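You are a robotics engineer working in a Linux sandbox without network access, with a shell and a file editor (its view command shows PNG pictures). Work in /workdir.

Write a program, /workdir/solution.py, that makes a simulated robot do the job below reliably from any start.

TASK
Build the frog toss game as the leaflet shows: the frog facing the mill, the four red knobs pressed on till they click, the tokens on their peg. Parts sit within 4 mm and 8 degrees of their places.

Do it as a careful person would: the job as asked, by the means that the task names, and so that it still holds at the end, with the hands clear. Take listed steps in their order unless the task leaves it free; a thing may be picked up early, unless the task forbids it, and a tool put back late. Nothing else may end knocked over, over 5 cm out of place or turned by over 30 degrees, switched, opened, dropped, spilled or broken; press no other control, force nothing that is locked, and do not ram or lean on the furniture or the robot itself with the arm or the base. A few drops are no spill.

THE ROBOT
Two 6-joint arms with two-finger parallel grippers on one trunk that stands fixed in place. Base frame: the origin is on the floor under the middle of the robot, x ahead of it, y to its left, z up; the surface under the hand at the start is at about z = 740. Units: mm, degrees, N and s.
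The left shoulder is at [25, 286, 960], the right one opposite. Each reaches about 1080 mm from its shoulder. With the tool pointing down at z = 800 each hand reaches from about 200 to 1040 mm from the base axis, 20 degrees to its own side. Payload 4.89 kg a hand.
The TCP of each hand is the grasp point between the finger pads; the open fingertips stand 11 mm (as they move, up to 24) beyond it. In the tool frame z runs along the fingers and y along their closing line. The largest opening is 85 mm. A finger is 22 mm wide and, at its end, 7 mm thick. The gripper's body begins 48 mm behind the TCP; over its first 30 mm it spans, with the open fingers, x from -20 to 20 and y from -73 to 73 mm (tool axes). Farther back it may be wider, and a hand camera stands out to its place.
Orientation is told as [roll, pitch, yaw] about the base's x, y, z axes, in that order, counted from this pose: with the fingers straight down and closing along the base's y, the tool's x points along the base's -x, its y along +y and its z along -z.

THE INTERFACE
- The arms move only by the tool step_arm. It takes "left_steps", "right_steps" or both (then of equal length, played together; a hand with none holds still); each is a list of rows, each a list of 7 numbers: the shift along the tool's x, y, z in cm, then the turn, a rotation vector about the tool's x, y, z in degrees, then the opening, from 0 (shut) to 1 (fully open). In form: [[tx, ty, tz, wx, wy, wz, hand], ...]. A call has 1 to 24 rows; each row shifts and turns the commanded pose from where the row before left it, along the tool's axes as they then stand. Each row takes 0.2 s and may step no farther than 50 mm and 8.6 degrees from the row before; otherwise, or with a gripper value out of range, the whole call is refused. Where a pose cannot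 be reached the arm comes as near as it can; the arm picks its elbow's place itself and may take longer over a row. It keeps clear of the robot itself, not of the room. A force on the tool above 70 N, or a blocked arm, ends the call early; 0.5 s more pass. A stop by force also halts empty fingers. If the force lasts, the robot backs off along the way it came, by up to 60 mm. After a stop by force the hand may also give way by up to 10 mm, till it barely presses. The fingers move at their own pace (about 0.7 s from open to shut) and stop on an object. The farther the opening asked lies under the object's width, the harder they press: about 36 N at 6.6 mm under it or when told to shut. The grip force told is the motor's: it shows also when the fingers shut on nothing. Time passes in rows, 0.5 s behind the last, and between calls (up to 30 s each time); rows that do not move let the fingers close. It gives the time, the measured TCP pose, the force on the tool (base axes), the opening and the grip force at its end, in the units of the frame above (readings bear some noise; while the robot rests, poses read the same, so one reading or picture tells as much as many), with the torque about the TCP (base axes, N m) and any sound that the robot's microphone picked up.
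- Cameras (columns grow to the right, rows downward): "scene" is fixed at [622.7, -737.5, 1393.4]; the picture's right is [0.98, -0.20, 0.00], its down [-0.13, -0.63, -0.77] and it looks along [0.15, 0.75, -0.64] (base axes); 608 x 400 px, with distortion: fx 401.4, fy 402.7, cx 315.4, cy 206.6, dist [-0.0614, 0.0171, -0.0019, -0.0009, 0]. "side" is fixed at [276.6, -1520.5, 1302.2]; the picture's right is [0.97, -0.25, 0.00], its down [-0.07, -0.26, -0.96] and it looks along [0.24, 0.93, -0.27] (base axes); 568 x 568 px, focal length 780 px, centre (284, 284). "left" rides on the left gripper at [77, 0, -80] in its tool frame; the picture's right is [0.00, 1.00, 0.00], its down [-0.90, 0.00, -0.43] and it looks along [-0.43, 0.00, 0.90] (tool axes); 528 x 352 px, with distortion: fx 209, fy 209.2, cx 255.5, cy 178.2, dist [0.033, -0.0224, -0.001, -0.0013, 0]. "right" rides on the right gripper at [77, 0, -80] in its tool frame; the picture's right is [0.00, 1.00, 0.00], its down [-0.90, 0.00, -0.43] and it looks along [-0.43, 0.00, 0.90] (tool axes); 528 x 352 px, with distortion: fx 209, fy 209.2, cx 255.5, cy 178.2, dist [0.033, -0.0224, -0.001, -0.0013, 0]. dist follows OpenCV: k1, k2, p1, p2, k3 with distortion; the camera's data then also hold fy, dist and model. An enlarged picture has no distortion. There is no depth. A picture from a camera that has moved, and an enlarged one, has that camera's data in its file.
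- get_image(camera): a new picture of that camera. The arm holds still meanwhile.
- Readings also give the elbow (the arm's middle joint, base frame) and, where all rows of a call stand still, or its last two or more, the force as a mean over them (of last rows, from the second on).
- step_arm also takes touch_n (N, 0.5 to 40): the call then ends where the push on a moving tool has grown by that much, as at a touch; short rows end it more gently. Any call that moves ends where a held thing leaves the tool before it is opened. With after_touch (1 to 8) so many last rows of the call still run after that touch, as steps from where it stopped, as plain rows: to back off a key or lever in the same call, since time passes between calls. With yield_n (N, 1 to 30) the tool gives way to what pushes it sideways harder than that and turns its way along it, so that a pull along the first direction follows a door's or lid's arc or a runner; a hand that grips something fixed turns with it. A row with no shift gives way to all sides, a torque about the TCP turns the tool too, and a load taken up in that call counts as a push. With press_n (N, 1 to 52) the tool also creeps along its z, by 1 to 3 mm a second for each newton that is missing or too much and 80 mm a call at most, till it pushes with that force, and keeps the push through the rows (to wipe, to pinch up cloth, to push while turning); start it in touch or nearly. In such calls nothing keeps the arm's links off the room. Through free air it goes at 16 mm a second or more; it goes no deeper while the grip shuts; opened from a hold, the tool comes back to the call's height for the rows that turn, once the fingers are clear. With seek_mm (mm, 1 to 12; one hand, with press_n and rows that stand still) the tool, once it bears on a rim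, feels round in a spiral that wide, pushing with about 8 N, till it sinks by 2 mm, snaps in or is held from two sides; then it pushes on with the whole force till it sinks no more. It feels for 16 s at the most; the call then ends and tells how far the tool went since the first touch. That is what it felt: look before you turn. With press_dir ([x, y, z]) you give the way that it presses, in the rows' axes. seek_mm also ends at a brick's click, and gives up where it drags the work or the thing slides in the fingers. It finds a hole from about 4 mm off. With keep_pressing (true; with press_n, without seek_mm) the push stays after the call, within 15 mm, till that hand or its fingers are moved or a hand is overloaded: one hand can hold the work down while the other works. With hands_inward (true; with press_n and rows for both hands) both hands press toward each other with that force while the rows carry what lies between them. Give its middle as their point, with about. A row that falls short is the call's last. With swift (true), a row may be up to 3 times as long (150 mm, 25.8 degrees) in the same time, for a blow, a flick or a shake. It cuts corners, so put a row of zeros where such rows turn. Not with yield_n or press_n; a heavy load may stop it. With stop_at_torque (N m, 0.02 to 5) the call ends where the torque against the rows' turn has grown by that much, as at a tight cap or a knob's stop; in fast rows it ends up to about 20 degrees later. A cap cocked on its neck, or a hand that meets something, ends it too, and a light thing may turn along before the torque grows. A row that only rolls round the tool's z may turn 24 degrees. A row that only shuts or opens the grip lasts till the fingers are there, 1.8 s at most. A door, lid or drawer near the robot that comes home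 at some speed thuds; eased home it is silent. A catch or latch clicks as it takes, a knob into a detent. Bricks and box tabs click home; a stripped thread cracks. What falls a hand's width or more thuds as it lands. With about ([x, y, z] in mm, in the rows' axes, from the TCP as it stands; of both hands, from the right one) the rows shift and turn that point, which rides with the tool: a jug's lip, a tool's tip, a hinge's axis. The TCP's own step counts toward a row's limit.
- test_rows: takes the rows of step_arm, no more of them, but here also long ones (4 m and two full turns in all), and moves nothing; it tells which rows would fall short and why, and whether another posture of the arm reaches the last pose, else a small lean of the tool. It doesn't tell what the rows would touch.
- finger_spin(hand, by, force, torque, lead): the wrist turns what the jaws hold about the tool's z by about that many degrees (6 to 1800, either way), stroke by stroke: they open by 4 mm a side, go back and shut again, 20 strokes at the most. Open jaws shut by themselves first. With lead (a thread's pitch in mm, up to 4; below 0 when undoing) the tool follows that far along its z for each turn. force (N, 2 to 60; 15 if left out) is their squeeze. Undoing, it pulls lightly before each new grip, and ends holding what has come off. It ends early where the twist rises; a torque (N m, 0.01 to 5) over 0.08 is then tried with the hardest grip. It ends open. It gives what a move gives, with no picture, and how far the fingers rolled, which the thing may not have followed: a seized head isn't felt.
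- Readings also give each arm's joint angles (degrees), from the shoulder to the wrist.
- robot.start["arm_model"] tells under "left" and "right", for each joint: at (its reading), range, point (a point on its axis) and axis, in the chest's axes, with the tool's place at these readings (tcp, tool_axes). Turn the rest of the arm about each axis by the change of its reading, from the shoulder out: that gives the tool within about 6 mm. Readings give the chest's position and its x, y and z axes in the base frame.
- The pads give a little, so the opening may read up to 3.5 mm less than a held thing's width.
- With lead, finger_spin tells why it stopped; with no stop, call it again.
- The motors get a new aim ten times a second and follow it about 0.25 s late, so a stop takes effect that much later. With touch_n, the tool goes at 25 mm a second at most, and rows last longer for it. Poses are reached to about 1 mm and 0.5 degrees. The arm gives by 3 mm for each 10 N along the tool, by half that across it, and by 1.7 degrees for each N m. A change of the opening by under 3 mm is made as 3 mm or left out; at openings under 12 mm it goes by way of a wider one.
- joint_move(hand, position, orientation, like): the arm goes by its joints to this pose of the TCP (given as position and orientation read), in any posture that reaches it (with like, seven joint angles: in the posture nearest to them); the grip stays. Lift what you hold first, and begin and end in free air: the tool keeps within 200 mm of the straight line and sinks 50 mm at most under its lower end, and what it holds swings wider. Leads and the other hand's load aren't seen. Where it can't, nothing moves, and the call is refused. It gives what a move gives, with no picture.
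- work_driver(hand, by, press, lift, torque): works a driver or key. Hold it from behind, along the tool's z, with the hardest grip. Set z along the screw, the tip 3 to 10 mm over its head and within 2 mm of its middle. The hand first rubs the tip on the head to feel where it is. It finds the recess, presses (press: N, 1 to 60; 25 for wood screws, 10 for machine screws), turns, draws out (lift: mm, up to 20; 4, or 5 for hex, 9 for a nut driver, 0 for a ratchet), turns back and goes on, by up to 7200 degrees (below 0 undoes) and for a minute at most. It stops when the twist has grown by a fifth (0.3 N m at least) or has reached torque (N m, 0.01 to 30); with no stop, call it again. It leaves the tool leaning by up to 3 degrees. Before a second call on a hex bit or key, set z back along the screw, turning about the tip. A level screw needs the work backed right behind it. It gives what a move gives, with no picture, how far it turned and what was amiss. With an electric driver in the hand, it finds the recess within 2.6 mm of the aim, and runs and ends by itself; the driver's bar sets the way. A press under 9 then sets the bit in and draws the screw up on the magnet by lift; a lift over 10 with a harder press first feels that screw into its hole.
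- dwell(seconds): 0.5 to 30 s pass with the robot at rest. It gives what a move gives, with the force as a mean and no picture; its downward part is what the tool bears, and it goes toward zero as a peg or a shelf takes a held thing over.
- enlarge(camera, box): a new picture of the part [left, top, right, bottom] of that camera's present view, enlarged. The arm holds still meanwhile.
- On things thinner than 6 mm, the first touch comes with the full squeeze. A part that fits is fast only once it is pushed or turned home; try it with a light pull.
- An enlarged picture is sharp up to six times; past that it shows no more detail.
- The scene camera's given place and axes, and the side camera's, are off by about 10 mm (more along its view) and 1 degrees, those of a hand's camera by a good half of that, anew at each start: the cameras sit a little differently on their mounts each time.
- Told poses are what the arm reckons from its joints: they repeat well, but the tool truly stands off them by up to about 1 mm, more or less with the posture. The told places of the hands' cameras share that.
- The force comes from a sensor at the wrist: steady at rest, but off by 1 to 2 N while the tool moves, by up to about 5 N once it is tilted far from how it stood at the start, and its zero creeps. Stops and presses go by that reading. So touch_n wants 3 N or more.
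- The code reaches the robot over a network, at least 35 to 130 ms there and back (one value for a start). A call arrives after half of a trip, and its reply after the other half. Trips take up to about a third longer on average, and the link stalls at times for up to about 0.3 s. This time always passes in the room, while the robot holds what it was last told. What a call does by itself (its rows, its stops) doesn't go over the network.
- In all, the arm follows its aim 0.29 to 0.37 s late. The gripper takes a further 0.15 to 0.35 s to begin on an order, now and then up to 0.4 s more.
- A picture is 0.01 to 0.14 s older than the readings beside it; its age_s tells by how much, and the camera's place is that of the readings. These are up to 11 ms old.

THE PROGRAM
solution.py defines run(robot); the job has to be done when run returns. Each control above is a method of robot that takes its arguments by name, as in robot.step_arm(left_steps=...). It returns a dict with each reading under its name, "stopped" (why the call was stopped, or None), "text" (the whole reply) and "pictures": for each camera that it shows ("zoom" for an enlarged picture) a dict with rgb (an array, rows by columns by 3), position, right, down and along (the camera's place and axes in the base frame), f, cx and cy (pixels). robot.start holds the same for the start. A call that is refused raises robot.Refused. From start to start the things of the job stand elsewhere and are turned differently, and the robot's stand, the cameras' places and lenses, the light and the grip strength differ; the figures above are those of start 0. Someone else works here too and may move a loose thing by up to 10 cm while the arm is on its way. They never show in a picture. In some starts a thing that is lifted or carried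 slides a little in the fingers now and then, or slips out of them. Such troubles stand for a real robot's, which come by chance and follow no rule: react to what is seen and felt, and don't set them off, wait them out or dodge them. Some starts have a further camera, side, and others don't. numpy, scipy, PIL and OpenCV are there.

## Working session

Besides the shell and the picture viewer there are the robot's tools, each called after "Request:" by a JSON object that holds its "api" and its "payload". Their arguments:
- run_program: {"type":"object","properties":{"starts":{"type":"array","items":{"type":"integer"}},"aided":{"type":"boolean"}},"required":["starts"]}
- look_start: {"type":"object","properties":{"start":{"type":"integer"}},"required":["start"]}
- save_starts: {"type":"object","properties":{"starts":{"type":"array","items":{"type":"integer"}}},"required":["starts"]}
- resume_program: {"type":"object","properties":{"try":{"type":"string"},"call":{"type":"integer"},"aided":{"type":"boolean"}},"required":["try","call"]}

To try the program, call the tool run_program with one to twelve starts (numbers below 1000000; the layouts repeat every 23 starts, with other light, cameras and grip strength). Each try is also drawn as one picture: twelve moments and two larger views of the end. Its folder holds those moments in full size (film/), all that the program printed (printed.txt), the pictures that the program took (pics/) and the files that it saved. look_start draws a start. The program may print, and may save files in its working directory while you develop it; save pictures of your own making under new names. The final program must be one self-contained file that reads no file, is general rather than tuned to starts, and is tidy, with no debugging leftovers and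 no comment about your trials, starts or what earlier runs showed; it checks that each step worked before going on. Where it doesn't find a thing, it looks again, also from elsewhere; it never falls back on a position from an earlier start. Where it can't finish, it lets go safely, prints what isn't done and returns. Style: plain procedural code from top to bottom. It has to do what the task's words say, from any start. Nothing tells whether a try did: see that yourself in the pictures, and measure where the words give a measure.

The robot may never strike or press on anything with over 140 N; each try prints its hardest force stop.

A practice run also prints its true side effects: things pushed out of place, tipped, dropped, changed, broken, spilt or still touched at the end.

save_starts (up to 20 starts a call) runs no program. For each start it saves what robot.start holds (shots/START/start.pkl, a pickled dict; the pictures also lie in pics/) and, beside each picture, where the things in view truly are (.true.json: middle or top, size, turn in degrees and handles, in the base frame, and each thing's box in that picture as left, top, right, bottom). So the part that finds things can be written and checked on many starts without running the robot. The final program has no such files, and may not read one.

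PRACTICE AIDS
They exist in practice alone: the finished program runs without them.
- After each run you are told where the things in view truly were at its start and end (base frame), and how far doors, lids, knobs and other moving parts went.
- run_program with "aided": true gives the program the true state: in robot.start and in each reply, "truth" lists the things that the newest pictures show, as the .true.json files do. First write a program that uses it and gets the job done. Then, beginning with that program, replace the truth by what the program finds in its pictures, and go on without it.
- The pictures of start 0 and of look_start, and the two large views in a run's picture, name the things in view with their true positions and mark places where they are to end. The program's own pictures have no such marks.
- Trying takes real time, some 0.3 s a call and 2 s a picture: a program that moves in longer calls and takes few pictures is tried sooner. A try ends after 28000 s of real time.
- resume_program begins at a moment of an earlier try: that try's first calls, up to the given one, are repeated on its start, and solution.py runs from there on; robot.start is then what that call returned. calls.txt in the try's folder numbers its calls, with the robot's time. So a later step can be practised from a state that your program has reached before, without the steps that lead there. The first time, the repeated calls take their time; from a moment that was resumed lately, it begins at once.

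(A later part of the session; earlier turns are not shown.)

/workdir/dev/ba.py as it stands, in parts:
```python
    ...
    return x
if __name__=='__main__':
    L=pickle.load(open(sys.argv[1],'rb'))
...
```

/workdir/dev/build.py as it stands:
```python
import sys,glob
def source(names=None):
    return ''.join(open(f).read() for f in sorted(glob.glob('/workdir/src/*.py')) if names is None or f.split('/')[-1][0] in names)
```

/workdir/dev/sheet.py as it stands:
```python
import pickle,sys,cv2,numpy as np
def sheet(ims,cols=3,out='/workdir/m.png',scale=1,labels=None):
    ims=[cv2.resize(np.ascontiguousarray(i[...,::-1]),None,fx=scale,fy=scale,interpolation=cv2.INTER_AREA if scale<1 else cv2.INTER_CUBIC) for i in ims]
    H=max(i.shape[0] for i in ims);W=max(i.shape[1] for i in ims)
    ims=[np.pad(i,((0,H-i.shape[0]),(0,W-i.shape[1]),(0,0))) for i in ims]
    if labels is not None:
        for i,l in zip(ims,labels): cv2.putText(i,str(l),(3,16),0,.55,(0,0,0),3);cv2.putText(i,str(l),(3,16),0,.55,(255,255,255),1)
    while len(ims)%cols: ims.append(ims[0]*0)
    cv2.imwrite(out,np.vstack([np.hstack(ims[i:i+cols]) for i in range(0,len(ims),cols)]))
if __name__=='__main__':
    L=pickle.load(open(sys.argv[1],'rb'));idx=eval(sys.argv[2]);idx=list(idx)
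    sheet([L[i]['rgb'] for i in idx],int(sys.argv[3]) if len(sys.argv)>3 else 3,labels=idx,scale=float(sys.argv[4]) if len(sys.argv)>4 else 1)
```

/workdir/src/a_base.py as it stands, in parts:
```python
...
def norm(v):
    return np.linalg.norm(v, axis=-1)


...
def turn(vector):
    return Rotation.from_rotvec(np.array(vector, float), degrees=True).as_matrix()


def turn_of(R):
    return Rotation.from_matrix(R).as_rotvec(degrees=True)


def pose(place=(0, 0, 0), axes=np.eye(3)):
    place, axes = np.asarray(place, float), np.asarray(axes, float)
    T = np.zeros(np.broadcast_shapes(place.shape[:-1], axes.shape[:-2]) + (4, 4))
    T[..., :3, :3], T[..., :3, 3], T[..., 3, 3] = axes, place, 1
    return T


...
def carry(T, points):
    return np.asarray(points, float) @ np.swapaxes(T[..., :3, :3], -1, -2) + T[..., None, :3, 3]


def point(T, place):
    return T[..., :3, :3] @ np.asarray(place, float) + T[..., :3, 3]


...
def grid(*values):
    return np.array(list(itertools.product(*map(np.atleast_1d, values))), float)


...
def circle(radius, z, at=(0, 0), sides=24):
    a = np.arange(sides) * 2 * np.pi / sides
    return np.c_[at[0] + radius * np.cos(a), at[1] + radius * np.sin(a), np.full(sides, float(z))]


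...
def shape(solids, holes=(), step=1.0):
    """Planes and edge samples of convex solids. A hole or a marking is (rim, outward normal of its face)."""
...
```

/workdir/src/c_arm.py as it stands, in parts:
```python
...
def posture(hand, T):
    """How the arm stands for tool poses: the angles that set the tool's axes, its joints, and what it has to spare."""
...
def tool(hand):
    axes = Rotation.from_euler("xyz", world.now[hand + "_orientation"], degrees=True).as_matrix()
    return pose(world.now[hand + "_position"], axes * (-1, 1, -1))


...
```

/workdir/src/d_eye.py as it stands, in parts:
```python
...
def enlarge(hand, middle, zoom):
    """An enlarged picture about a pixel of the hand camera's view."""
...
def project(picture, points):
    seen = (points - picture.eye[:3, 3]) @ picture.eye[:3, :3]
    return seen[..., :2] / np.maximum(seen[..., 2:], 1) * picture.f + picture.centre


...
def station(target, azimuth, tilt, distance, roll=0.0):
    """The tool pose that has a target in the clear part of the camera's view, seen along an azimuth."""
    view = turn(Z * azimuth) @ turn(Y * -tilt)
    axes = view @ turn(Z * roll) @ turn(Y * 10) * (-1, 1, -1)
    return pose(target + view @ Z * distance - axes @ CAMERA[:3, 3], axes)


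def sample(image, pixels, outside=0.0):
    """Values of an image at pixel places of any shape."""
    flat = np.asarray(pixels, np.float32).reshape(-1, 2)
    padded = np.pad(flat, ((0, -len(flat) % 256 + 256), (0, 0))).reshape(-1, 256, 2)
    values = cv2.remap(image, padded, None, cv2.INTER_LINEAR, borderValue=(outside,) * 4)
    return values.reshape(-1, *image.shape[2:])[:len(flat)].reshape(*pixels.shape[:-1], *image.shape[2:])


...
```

```bash
cd /workdir; cat > dev/c2.py <<'E'
import sys; sys.path.insert(0,'/workdir/dev')
import build; exec(build.source('abcd'))
np.set_printoptions(suppress=True,precision=2,linewidth=170)
def cov(S,show=True):
    Ts=np.array([station(np.array([x,y,740.]),az,t,d,r) for x,y,az,t,d,r in S]);E=Ts@CAMERA
    def f(x):
        G=pose(x[6:9]*(1,1,0),turn(x[9:12]*(0,0,1)));c=np.array([750,200,740.]);e=pose(c+(E[:,:3,3]-c)*(1+x[12]),E[:,:3,:3])
        D=inv(Ts)@G@e@inv(CAMERA@pose(x[:3],turn(x[3:6])))
        return np.c_[D[:,:3,3]/.35,turn_of(D[:,:3,:3])/.035].ravel()
    J=np.array([(f(e*1e-4)-f(e*0))/1e-4 for e in np.eye(13)]).T;C=np.linalg.pinv(J.T@J)
    sd=np.sqrt(np.diag(C))[:6]
    if show:
        print(sd)
        for T in Ts: print('   ',T[:3,3].round(),(T@CAMERA)[:3,3].round(),posture('left',T).spare.round())
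    return sd
cov([(720,230,0,38,430,0),(720,260,75,35,430,0),(740,260,135,15,430,0),(740,200,-135,22,440,0),(780,200,-75,35,430,0)])
cov([(850,130,0,42,520,0),(680,420,75,35,430,0),(660,250,135,15,380,0),(870,150,0,12,380,0),(700,60,-135,22,440,0),(820,150,-75,35,430,0),(620,200,0,30,280,0)])
cov([(880,100,0,45,560,0),(680,440,80,35,430,0),(620,200,150,20,330,0),(900,150,0,15,380,0),(680,20,-135,30,480,0),(830,150,-75,35,430,0),(620,330,0,20,280,0)])
E
python dev/c2.py
```

```text
[0.33 0.74 2.31 0.02 0.06 0.06]
    [ 561.  230. 1044.] [ 455.  230. 1079.] 57.0
    [ 683.  122. 1052.] [ 656.   22. 1092.] 43.0
    [ 760.  240. 1082.] [ 819.  181. 1155.] 32.0
    [ 792.  252. 1086.] [ 857.  317. 1148.] 36.0
    [ 743.  338. 1052.] [ 716.  438. 1092.] 43.0
[0.16 0.26 0.44 0.01 0.04 0.04]
    [ 610.  130. 1099.] [ 502.  130. 1126.] 54.0
    [ 643.  282. 1052.] [ 616.  182. 1092.] 43.0
    [ 670.  240. 1034.] [ 730.  180. 1107.] 31.0
    [ 871.  150. 1034.] [ 791.  150. 1112.] 14.0
    [ 752.  112. 1086.] [ 817.  177. 1148.] 47.0
    [ 783.  288. 1052.] [ 756.  388. 1092.] 43.0
    [580. 200. 934.] [480. 200. 982.] 64.0
[0.17 0.24 0.35 0.01 0.03 0.04]
    [ 593.  100. 1115.] [ 484.  100. 1136.] 52.0
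    [ 655.  299. 1052.] [ 637.  197. 1092.] 43.0
    [640. 188. 985.] [ 718.  144. 1050.] 11.0
    [ 885.  150. 1034.] [ 802.  150. 1107.] 15.0
    [ 779.  119. 1107.] [ 850.  190. 1156.] 5.0
    [ 793.  288. 1052.] [ 766.  388. 1092.] 43.0
    [614. 330. 938.] [ 524.  330. 1003.] 67.0/workdir/dev/c2.py:11: RuntimeWarning: invalid value encountered in sqrt
  sd=np.sqrt(np.diag(C))[:6]
```

```bash
cd /workdir; cat > dev/common.py <<'E'
import sys,time,pickle,glob,json; sys.path.insert(0,'/workdir/dev')
import numpy as np
from sheet import sheet
np.set_printoptions(suppress=True,precision=2,linewidth=170)
KIND={'green game cabinet':'cabinet','long divider':'long divider','short divider':'short divider','cream game deck':'deck','green back board':'back board','brass frog':'frog','black mill post':'post','blue bridge':'bridge','red paddle mill':'mill','brass token':'token','red corner knob':'knob'}
def truth(s):
    T={}
    for f in glob.glob(f'/workdir/shots/{s%23}/pics/*.true.json'):
        for t in json.load(open(f))['things']: T[(t['name'],tuple(t['centre']))]=dict(t,kind=KIND[t['name']])
    return list(T.values())
E
cat > dev/c3.py <<'E'
from common import *
import build; exec(build.source('abcd'))
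import matplotlib
E
python -c "import matplotlib" 2>&1; cat > dev/c3.py <<'E'
from common import *
import build; exec(build.source('abcd'))
cols={'table':(255,128,0),'tray':(255,220,150),'frog':(255,255,0),'token':(160,160,0),'post':(255,255,255),'bridge':(60,90,255),'knob':(255,0,0),'mill':(255,0,160),'cabinet':(0,200,0),'deck':(0,255,255),'short divider':(170,120,255),'long divider':(120,60,60)}
out=[]
for s in (23,24,25,26,27,28,29,30,31,32,33,34):
    L=pickle.load(open(f'S{s}.pkl','rb'));tr=truth(s);pts={}
    for t in tr:
        k=t['kind'];c=np.array(t['centre']);R=turn(Z*t['yaw'])
        o={'frog':grid((-6,0,6),(-4,4),(-4,4)),'token':circle(10,3,sides=8),'post':grid((-2,2),(-2,2),(-4,4)),'bridge':grid((-10,0,10),0,23)*(t['tilt']==0),'knob':grid((-3,3),(-3,3),(-3,3)),'mill':grid((-10,0,10),0,(0,5)),'cabinet':grid((-50,0,50),(-40,0,40),-26),'deck':grid((-100,-35,35,100),(25,75),-11),'short divider':grid((-60,-30,30,60),0,18),'long divider':grid((-60,-30,30,60),0,18),'back board':grid((-70,-30,30,70),(-40,-100,-200),-34)}[k]
        if k=='bridge' and t['tilt']: continue
        if k=='back board': k='tray';pts['table']=c+grid((-300,-200,-100,0,100),(-200,-260,-320),-50)
        pts[k]=np.vstack([pts.get(k,np.zeros((0,3))),c+o@R.T])
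    im=np.zeros((330,330,3),np.uint8);im2=np.zeros((330,330,3),np.uint8);line=[]
    for h in HANDS:
        P=[p for p in L if p.hand==h]
        a=np.vstack([p.rgb[::8,::8].reshape(-1,3) for p in P]).astype(float)+3;l=np.log(a);uv=np.c_[l[:,0]-l[:,1],l[:,2]-l[:,1]]
        line.append(np.median(uv,0))
        for k,q in pts.items():
            for p in P:
                u=project(p,q);u=u[((u>2)&(u<(525,351))).all(1)]
                if not len(u): continue
                l=np.log(sample(p.rgb,u).astype(float)+3)
                for a,b,c in zip(l[:,0]-l[:,1],l[:,2]-l[:,1],l.mean(1)):
                    cv2.circle(im,(int(110+a*110),int(110-b*110)),1,cols[k],-1)
    for g in range(0,330,55): im[g,::4]=90;im[::4,g]=90
    out.append(im);print(s,line)
sheet(out,4)
E
cd dev; python c3.py
```

```text
Traceback (most recent call last):
  File "<string>", line 1, in <module>
    import matplotlib
ModuleNotFoundError: No module named 'matplotlib'
23 [array([ 0.34, -0.44]), array([ 0.29, -0.42])]
24 [array([ 0.39, -0.37]), array([ 0.37, -0.43])]
25 [array([ 0.4 , -0.34]), array([ 0.42, -0.42])]
26 [array([ 0.4 , -0.39]), array([ 0.32, -0.37])]
27 [array([ 0.37, -0.37]), array([ 0.36, -0.39])]
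28 [array([ 0.32, -0.28]), array([ 0.35, -0.38])]
29 [array([ 0.42, -0.38]), array([ 0.39, -0.44])]
30 [array([ 0.34, -0.32]), array([ 0.36, -0.42])]
31 [array([ 0.36, -0.4 ]), array([ 0.41, -0.42])]
32 [array([ 0.41, -0.42]), array([ 0.39, -0.49])]
33 [array([ 0.44, -0.48]), array([ 0.44, -0.52])]
34 [array([ 0.41, -0.41]), array([ 0.42, -0.44])]
```

View /workdir/m.png

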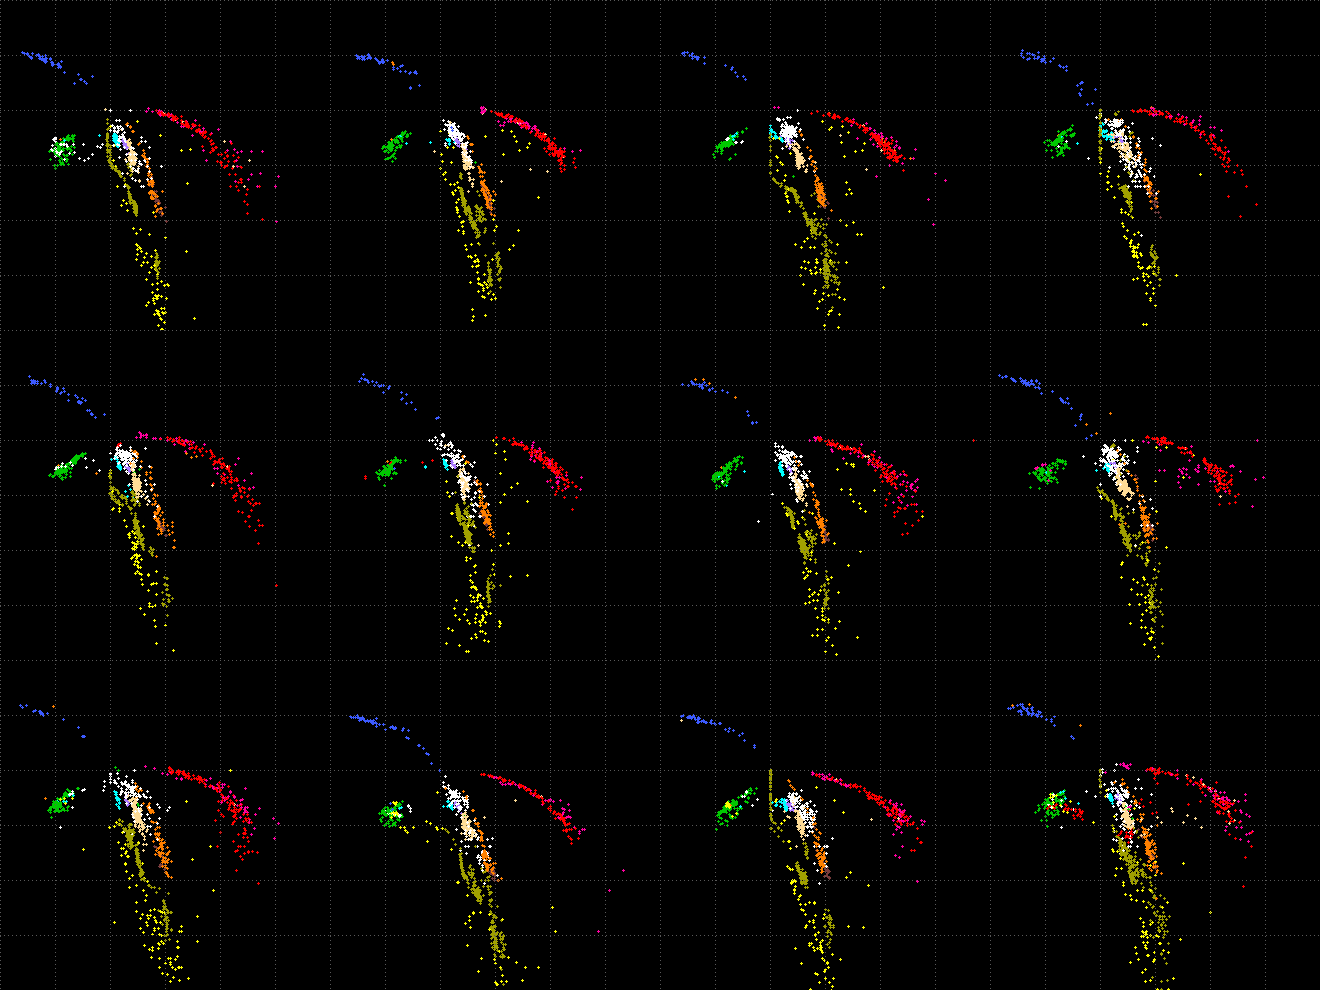

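```bash
cd /workdir; cat > src/e_find.py <<'E'


# ---------------------------------------------------------------- finding things by their colour

def colours(picture):
    """For each colour of the game, how well each pixel fits it (0 to 255)."""
    if not hasattr(picture, "colours"):
        logs = np.log(cv2.GaussianBlur(picture.rgb.astype(np.float32), (0, 0), 0.8) + 3)
        u, v, light = logs[..., 0] - logs[..., 1], logs[..., 2] - logs[..., 1], logs.max(2)
        around = cv2.resize(cv2.medianBlur(np.uint8(light[::4, ::4] * 45), 31), light.shape[::-1]) / 45
        margins = {"red": u + 0.55 * v - 0.33,
                   "blue": np.minimum(v - 0.12, -u - 0.05),
                   "green": np.minimum(-u - 0.14, 0.1 - v),
                   "brass": np.minimum(-0.27 - v - 1.9 * u, u + 0.1),
                   "black": np.minimum((around - light - 0.55) / 2, 0.15 - np.maximum(abs(u - 0.08), abs(v + 0.2) / 2.5)),
                   "pale": np.minimum(0.1 - abs(u - 0.06), (light - 4.6) / 3),
                   "white": np.minimum(0.1 - np.maximum(abs(u - 0.02), abs(v + 0.03)), (light - 4.4) / 3)}
        picture.colours = {name: np.uint8(np.clip(0.5 + margin / 0.12, 0, 1) * 255) for name, margin in margins.items()}
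    return picture.colours
E
cat > dev/c4.py <<'E'
from common import *
import build; exec(build.source('abcde'))
C={'pale':(90,160,160),'white':(200,200,200),'red':(255,0,0),'blue':(0,80,255),'green':(0,150,0),'brass':(255,220,0),'black':(255,0,255)}
out=[]
rng=np.random.default_rng(int(sys.argv[1]))
for s in rng.permutation(np.arange(23,35))[:10]:
    L=pickle.load(open(f'S{s}.pkl','rb'));tr=truth(s)
    q=np.array([t['centre'] for t in tr if t['kind'] in('frog','post','token')],float)
    n=[(((project(p,q)>20)&(project(p,q)<(500,330))).all(1)).sum()+rng.random()*2 for p in L];p=L[np.argmax(n)]
    im=p.rgb*0.
    for k,c in C.items():
        a=colours(p)[k][...,None]/255;im=im*(1-a)+a*c
    out+=[p.rgb,im.astype(np.uint8)]
sheet(out,4,scale=.7)
E
cd dev; python c4.py 0
```

```text
(no output)
```

View /workdir/m.png

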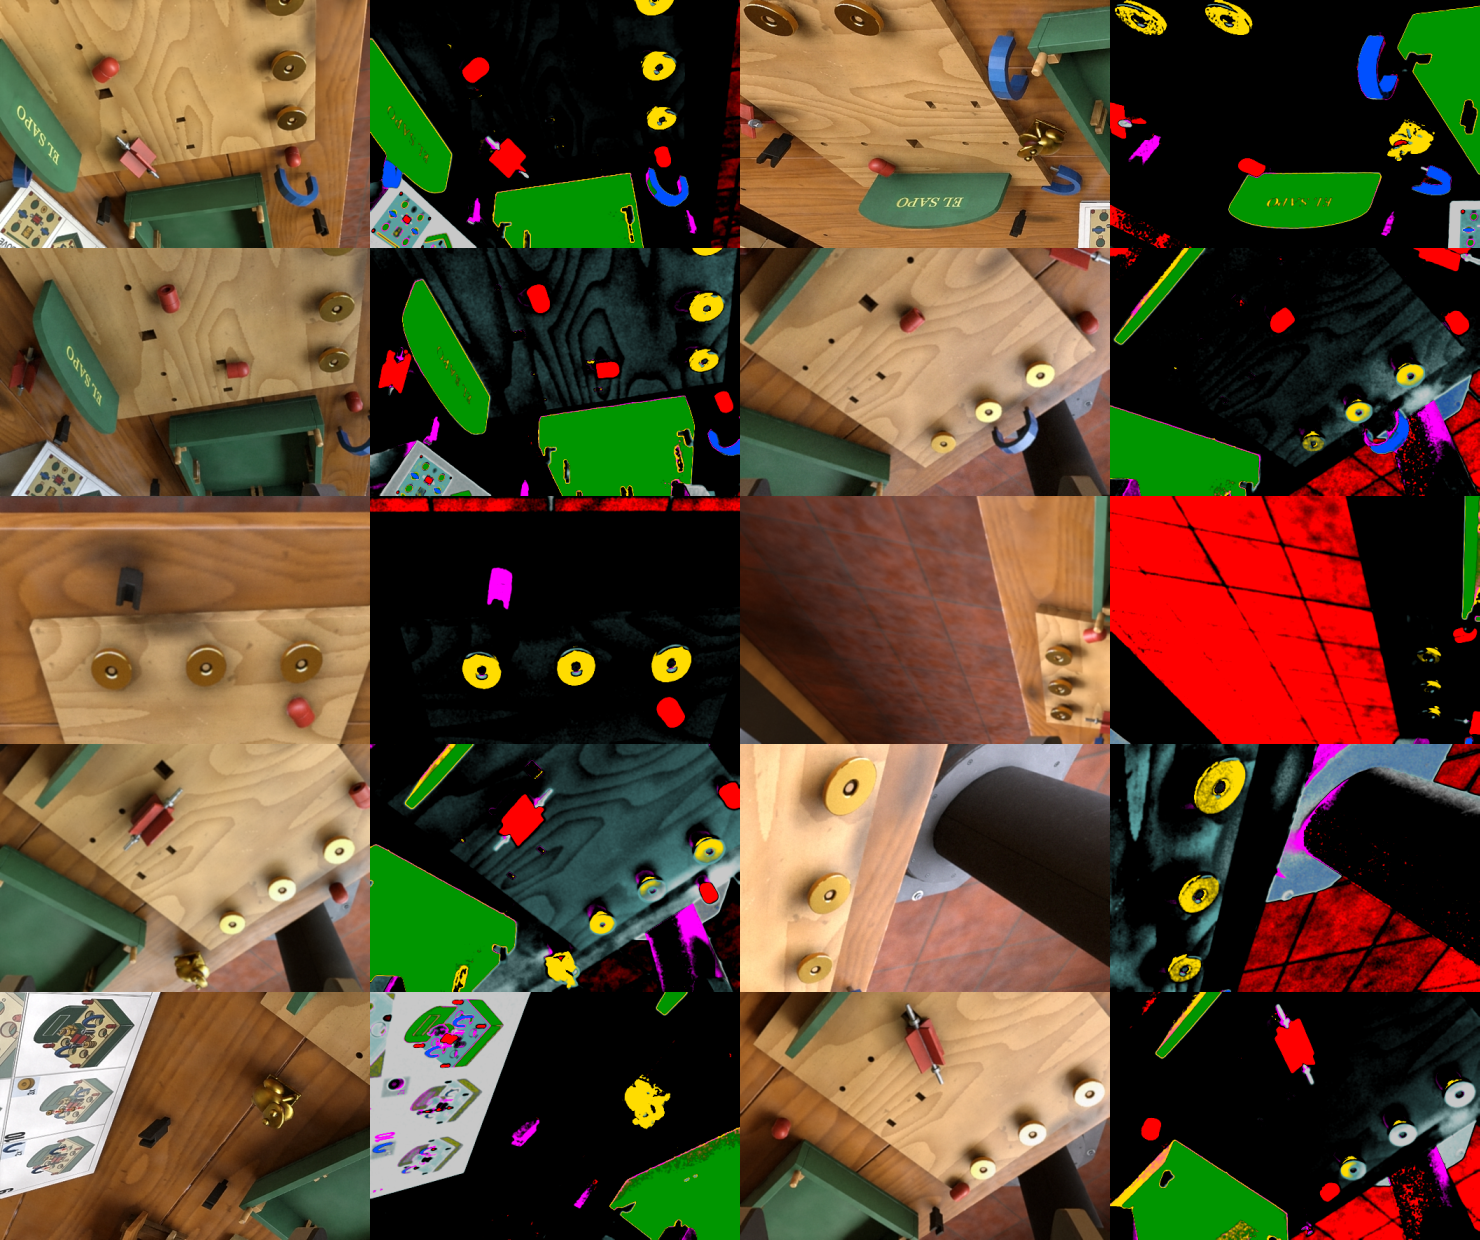

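```bash
cd /workdir; cat > dev/c5.py <<'E'
from common import *
import build; exec(build.source('abcde'))
def ortho(L,T,xs,ys):
    g=np.stack(np.meshgrid(xs,ys,[0.]),-1)[:,:,0];P=carry(T,g.reshape(-1,3)).reshape(g.shape);A=[]
    for p in L:
        u=project(p,P);ok=((u>1)&(u<(526,352))).all(-1)
        if ok.mean()<.03: continue
        v=sample(p.rgb,u).astype(np.float32);v[~ok]=np.nan;A.append(v)
    im=np.nan_to_num(np.nanmedian(A,0)).astype(np.uint8)
    for i,x in enumerate(xs):
        if x%50==0: im[::6,i]=(0,255,255);cv2.putText(im,'%d'%x,(i+2,12),0,.4,(255,255,255))
    for i,y in enumerate(ys):
        if y%50==0: im[i,::6]=(0,255,255);cv2.putText(im,'%d'%y,(2,i-2),0,.4,(255,255,255))
    return im
if __name__=='__main__':
    L=pickle.load(open('S13.pkl','rb'))
    a=ortho(L,pose([835,-155,756],turn(Z*-90)),np.arange(-180,180,.5),np.arange(-330,60,.5))
    L2=pickle.load(open('S31.pkl','rb'))
    b=ortho([p for p in L2 if p.hand=='left'],pose([882.5,475.5,760],turn(Z*-75)),np.arange(-150,150,.5),np.arange(-90,90,.5))
    q=np.array([882,475,760.]);c=sorted([p for p in L2 if ((project(p,q)>70)&(project(p,q)<(460,300))).all()],key=lambda p:norm(p.eye[:3,3]-q))
    sheet([a,np.vstack([np.pad(b,((0,0),(0,120),(0,0))),np.pad(c[0].rgb,((0,0),(0,192),(0,0)))])],2)
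E
cd dev; python c5.py 2>/dev/null
```

```text
(no output)
```

View /workdir/m.png

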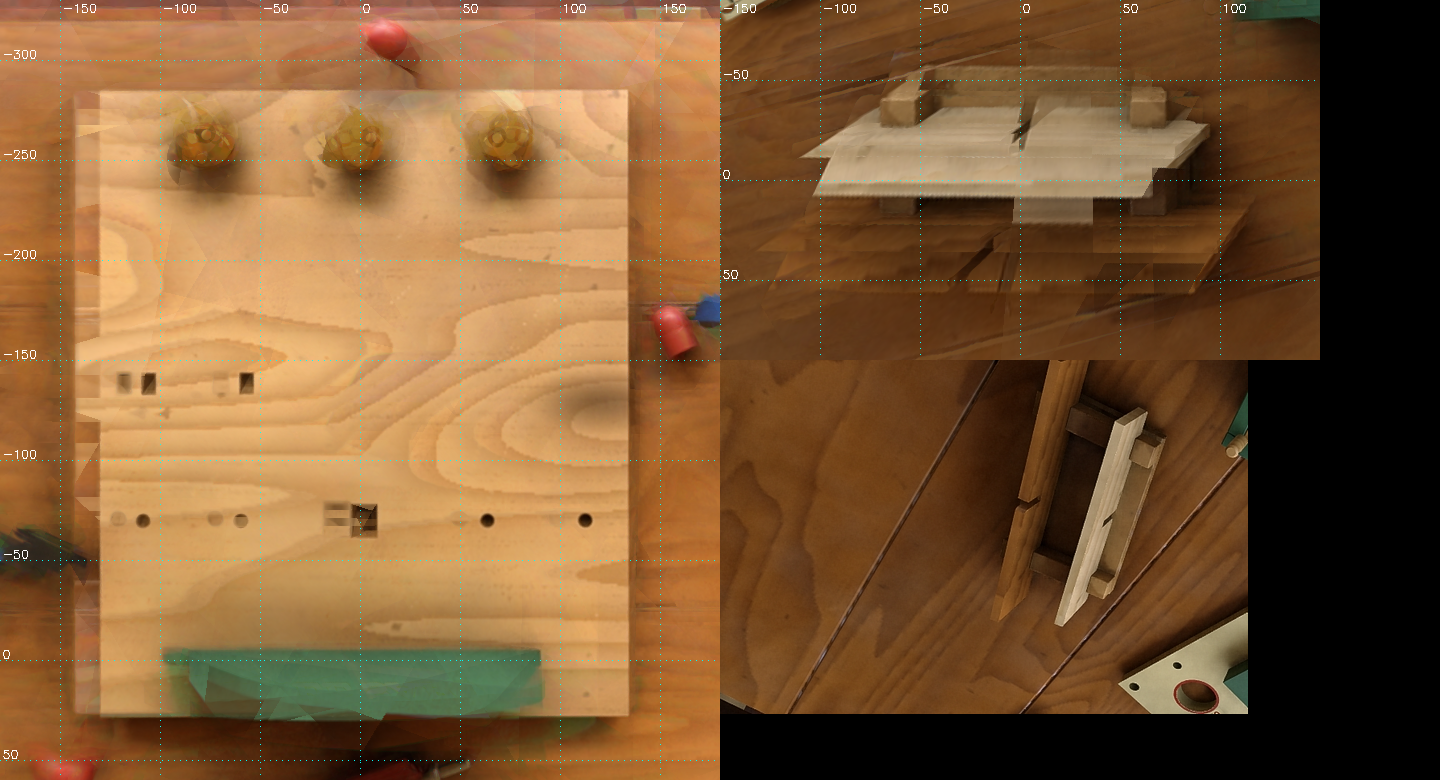

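```bash
cd /workdir/dev; cat > c6.py <<'E'
from c5 import *
L=pickle.load(open('S13.pkl','rb'));T=pose([835,-155,756],turn(Z*-90));out=[];lab=[]
for i,p in enumerate(L):
    u=project(p,point(T,(-30,-100,0)))
    if ((u>0)&(u<(528,354))).all():
        out.append(ortho([p],T,np.arange(-140,30,.625),np.arange(-160,-40,.625)));lab.append('%d %s%d'%(i,p.hand[0],p.k))
        print(lab[-1],p.f,p.centre,p.eye[:3,3],turn_of(inv(p.reading)[:3,:3]@p.tool[:3,:3]))
sheet(out,5,labels=lab)
E
python c6.py 2>/dev/null
```

```text
0 l0 553.1 [684.7 488.8] [ 463.3   227.7  1037.44] [ 0.08 -0.01  0.06]
1 l0 584.3 [695.1 212.5] [ 463.3   227.71 1037.45] [ 0.08 -0.    0.06]
12 l4 553.1 [684.7 488.8] [ 722.49  228.07 1158.93] [-0.04  0.    0.01]
13 l4 584.3 [695.1 212.5] [ 722.47  228.06 1158.92] [-0.04 -0.01  0.  ]
19 l5 584.3 [695.1 212.5] [ 665.93  390.47 1138.  ] [-0.05 -0.04  0.08]
21 l5 587.2 [249.2 213.1] [ 665.93  390.46 1138.  ] [-0.05 -0.03  0.07]
27 l6 587.2 [249.2 213.1] [ 842.97  380.69 1165.23] [-0.05  0.08  0.04]
33 l7 587.2 [249.2 213.1] [ 759.3   527.96 1037.33] [-0.01  0.02  0.06]
38 r0 588.1 [249.  496.5] [ 455.33 -225.71 1041.98] [ 0.03  0.01 -0.01]
39 r0 587.2 [249.2 213.1] [ 455.33 -225.71 1041.98] [ 0.03  0.01 -0.01]
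44 r2 588.1 [249.  496.5] [ 668.37  -62.27 1146.47] [-0.09 -0.02  0.08]
50 r4 588.1 [249.  496.5] [ 720.14 -225.91 1168.33] [ 0.02 -0.04  0.01]
51 r4 587.2 [249.2 213.1] [ 720.13 -225.91 1168.32] [ 0.03 -0.04  0.02]
57 r5 587.2 [249.2 213.1] [ 660.15 -394.47 1146.35] [ 0.03 -0.06  0.01]
63 r6 587.2 [249.2 213.1] [ 845.41 -386.02 1173.7 ] [ 0.05 -0.    0.09]
69 r7 587.2 [249.2 213.1] [ 756.59 -535.1  1043.16] [ 0.    0.07 -0.04]
```

View /workdir/m.png

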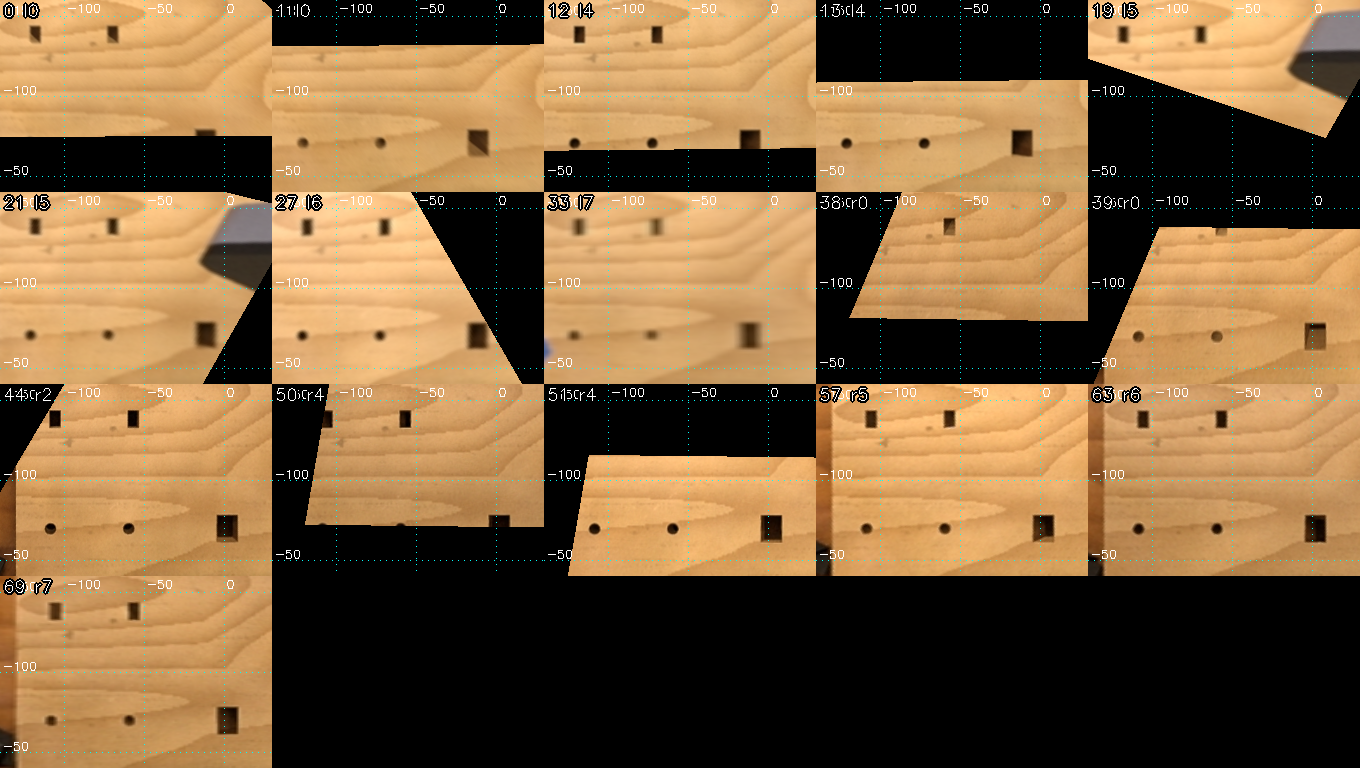

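```bash
cd /workdir; cat > solution.py <<'E'
import sys,pickle; sys.path.insert(0,'/workdir/dev')
import build; exec(build.source('abcd'))
def run(robot):
    world.robot=robot;world.now=robot.start;world.opening={h:85. for h in HANDS};world.mount={h:CAMERA for h in HANDS}
    park=lambda h: go(h,pose((430,560,1080)*MIRROR[h],np.diag([-1.,1,-1])))
    L=[]
    park('right')
    for h in HANDS:
        s=MIRROR[h][1]
        for k,(x,y,az,tilt,d) in enumerate([(880,100,0,45,560),(680,440,80,35,430),(620,230,140,20,330),(890,150,0,15,380),(830,150,-75,35,430),(670,40,-135,30,480),(620,330,0,20,290)]):
            T=station(np.array([x,y*s,740.]),az*s,tilt,d)
            if posture(h,T).spare<0: print('skip',k);continue
            r=go(h,T)
            if r: print(r)
            for m in grid((100,260,420),(62,165)):
                p=enlarge(h,m,2.8);p.k=k;p.reading=tool(h);L.append(p)
        park(h)
    pickle.dump(L,open('log.pkl','wb'))
E
```

```text
(no output)
```

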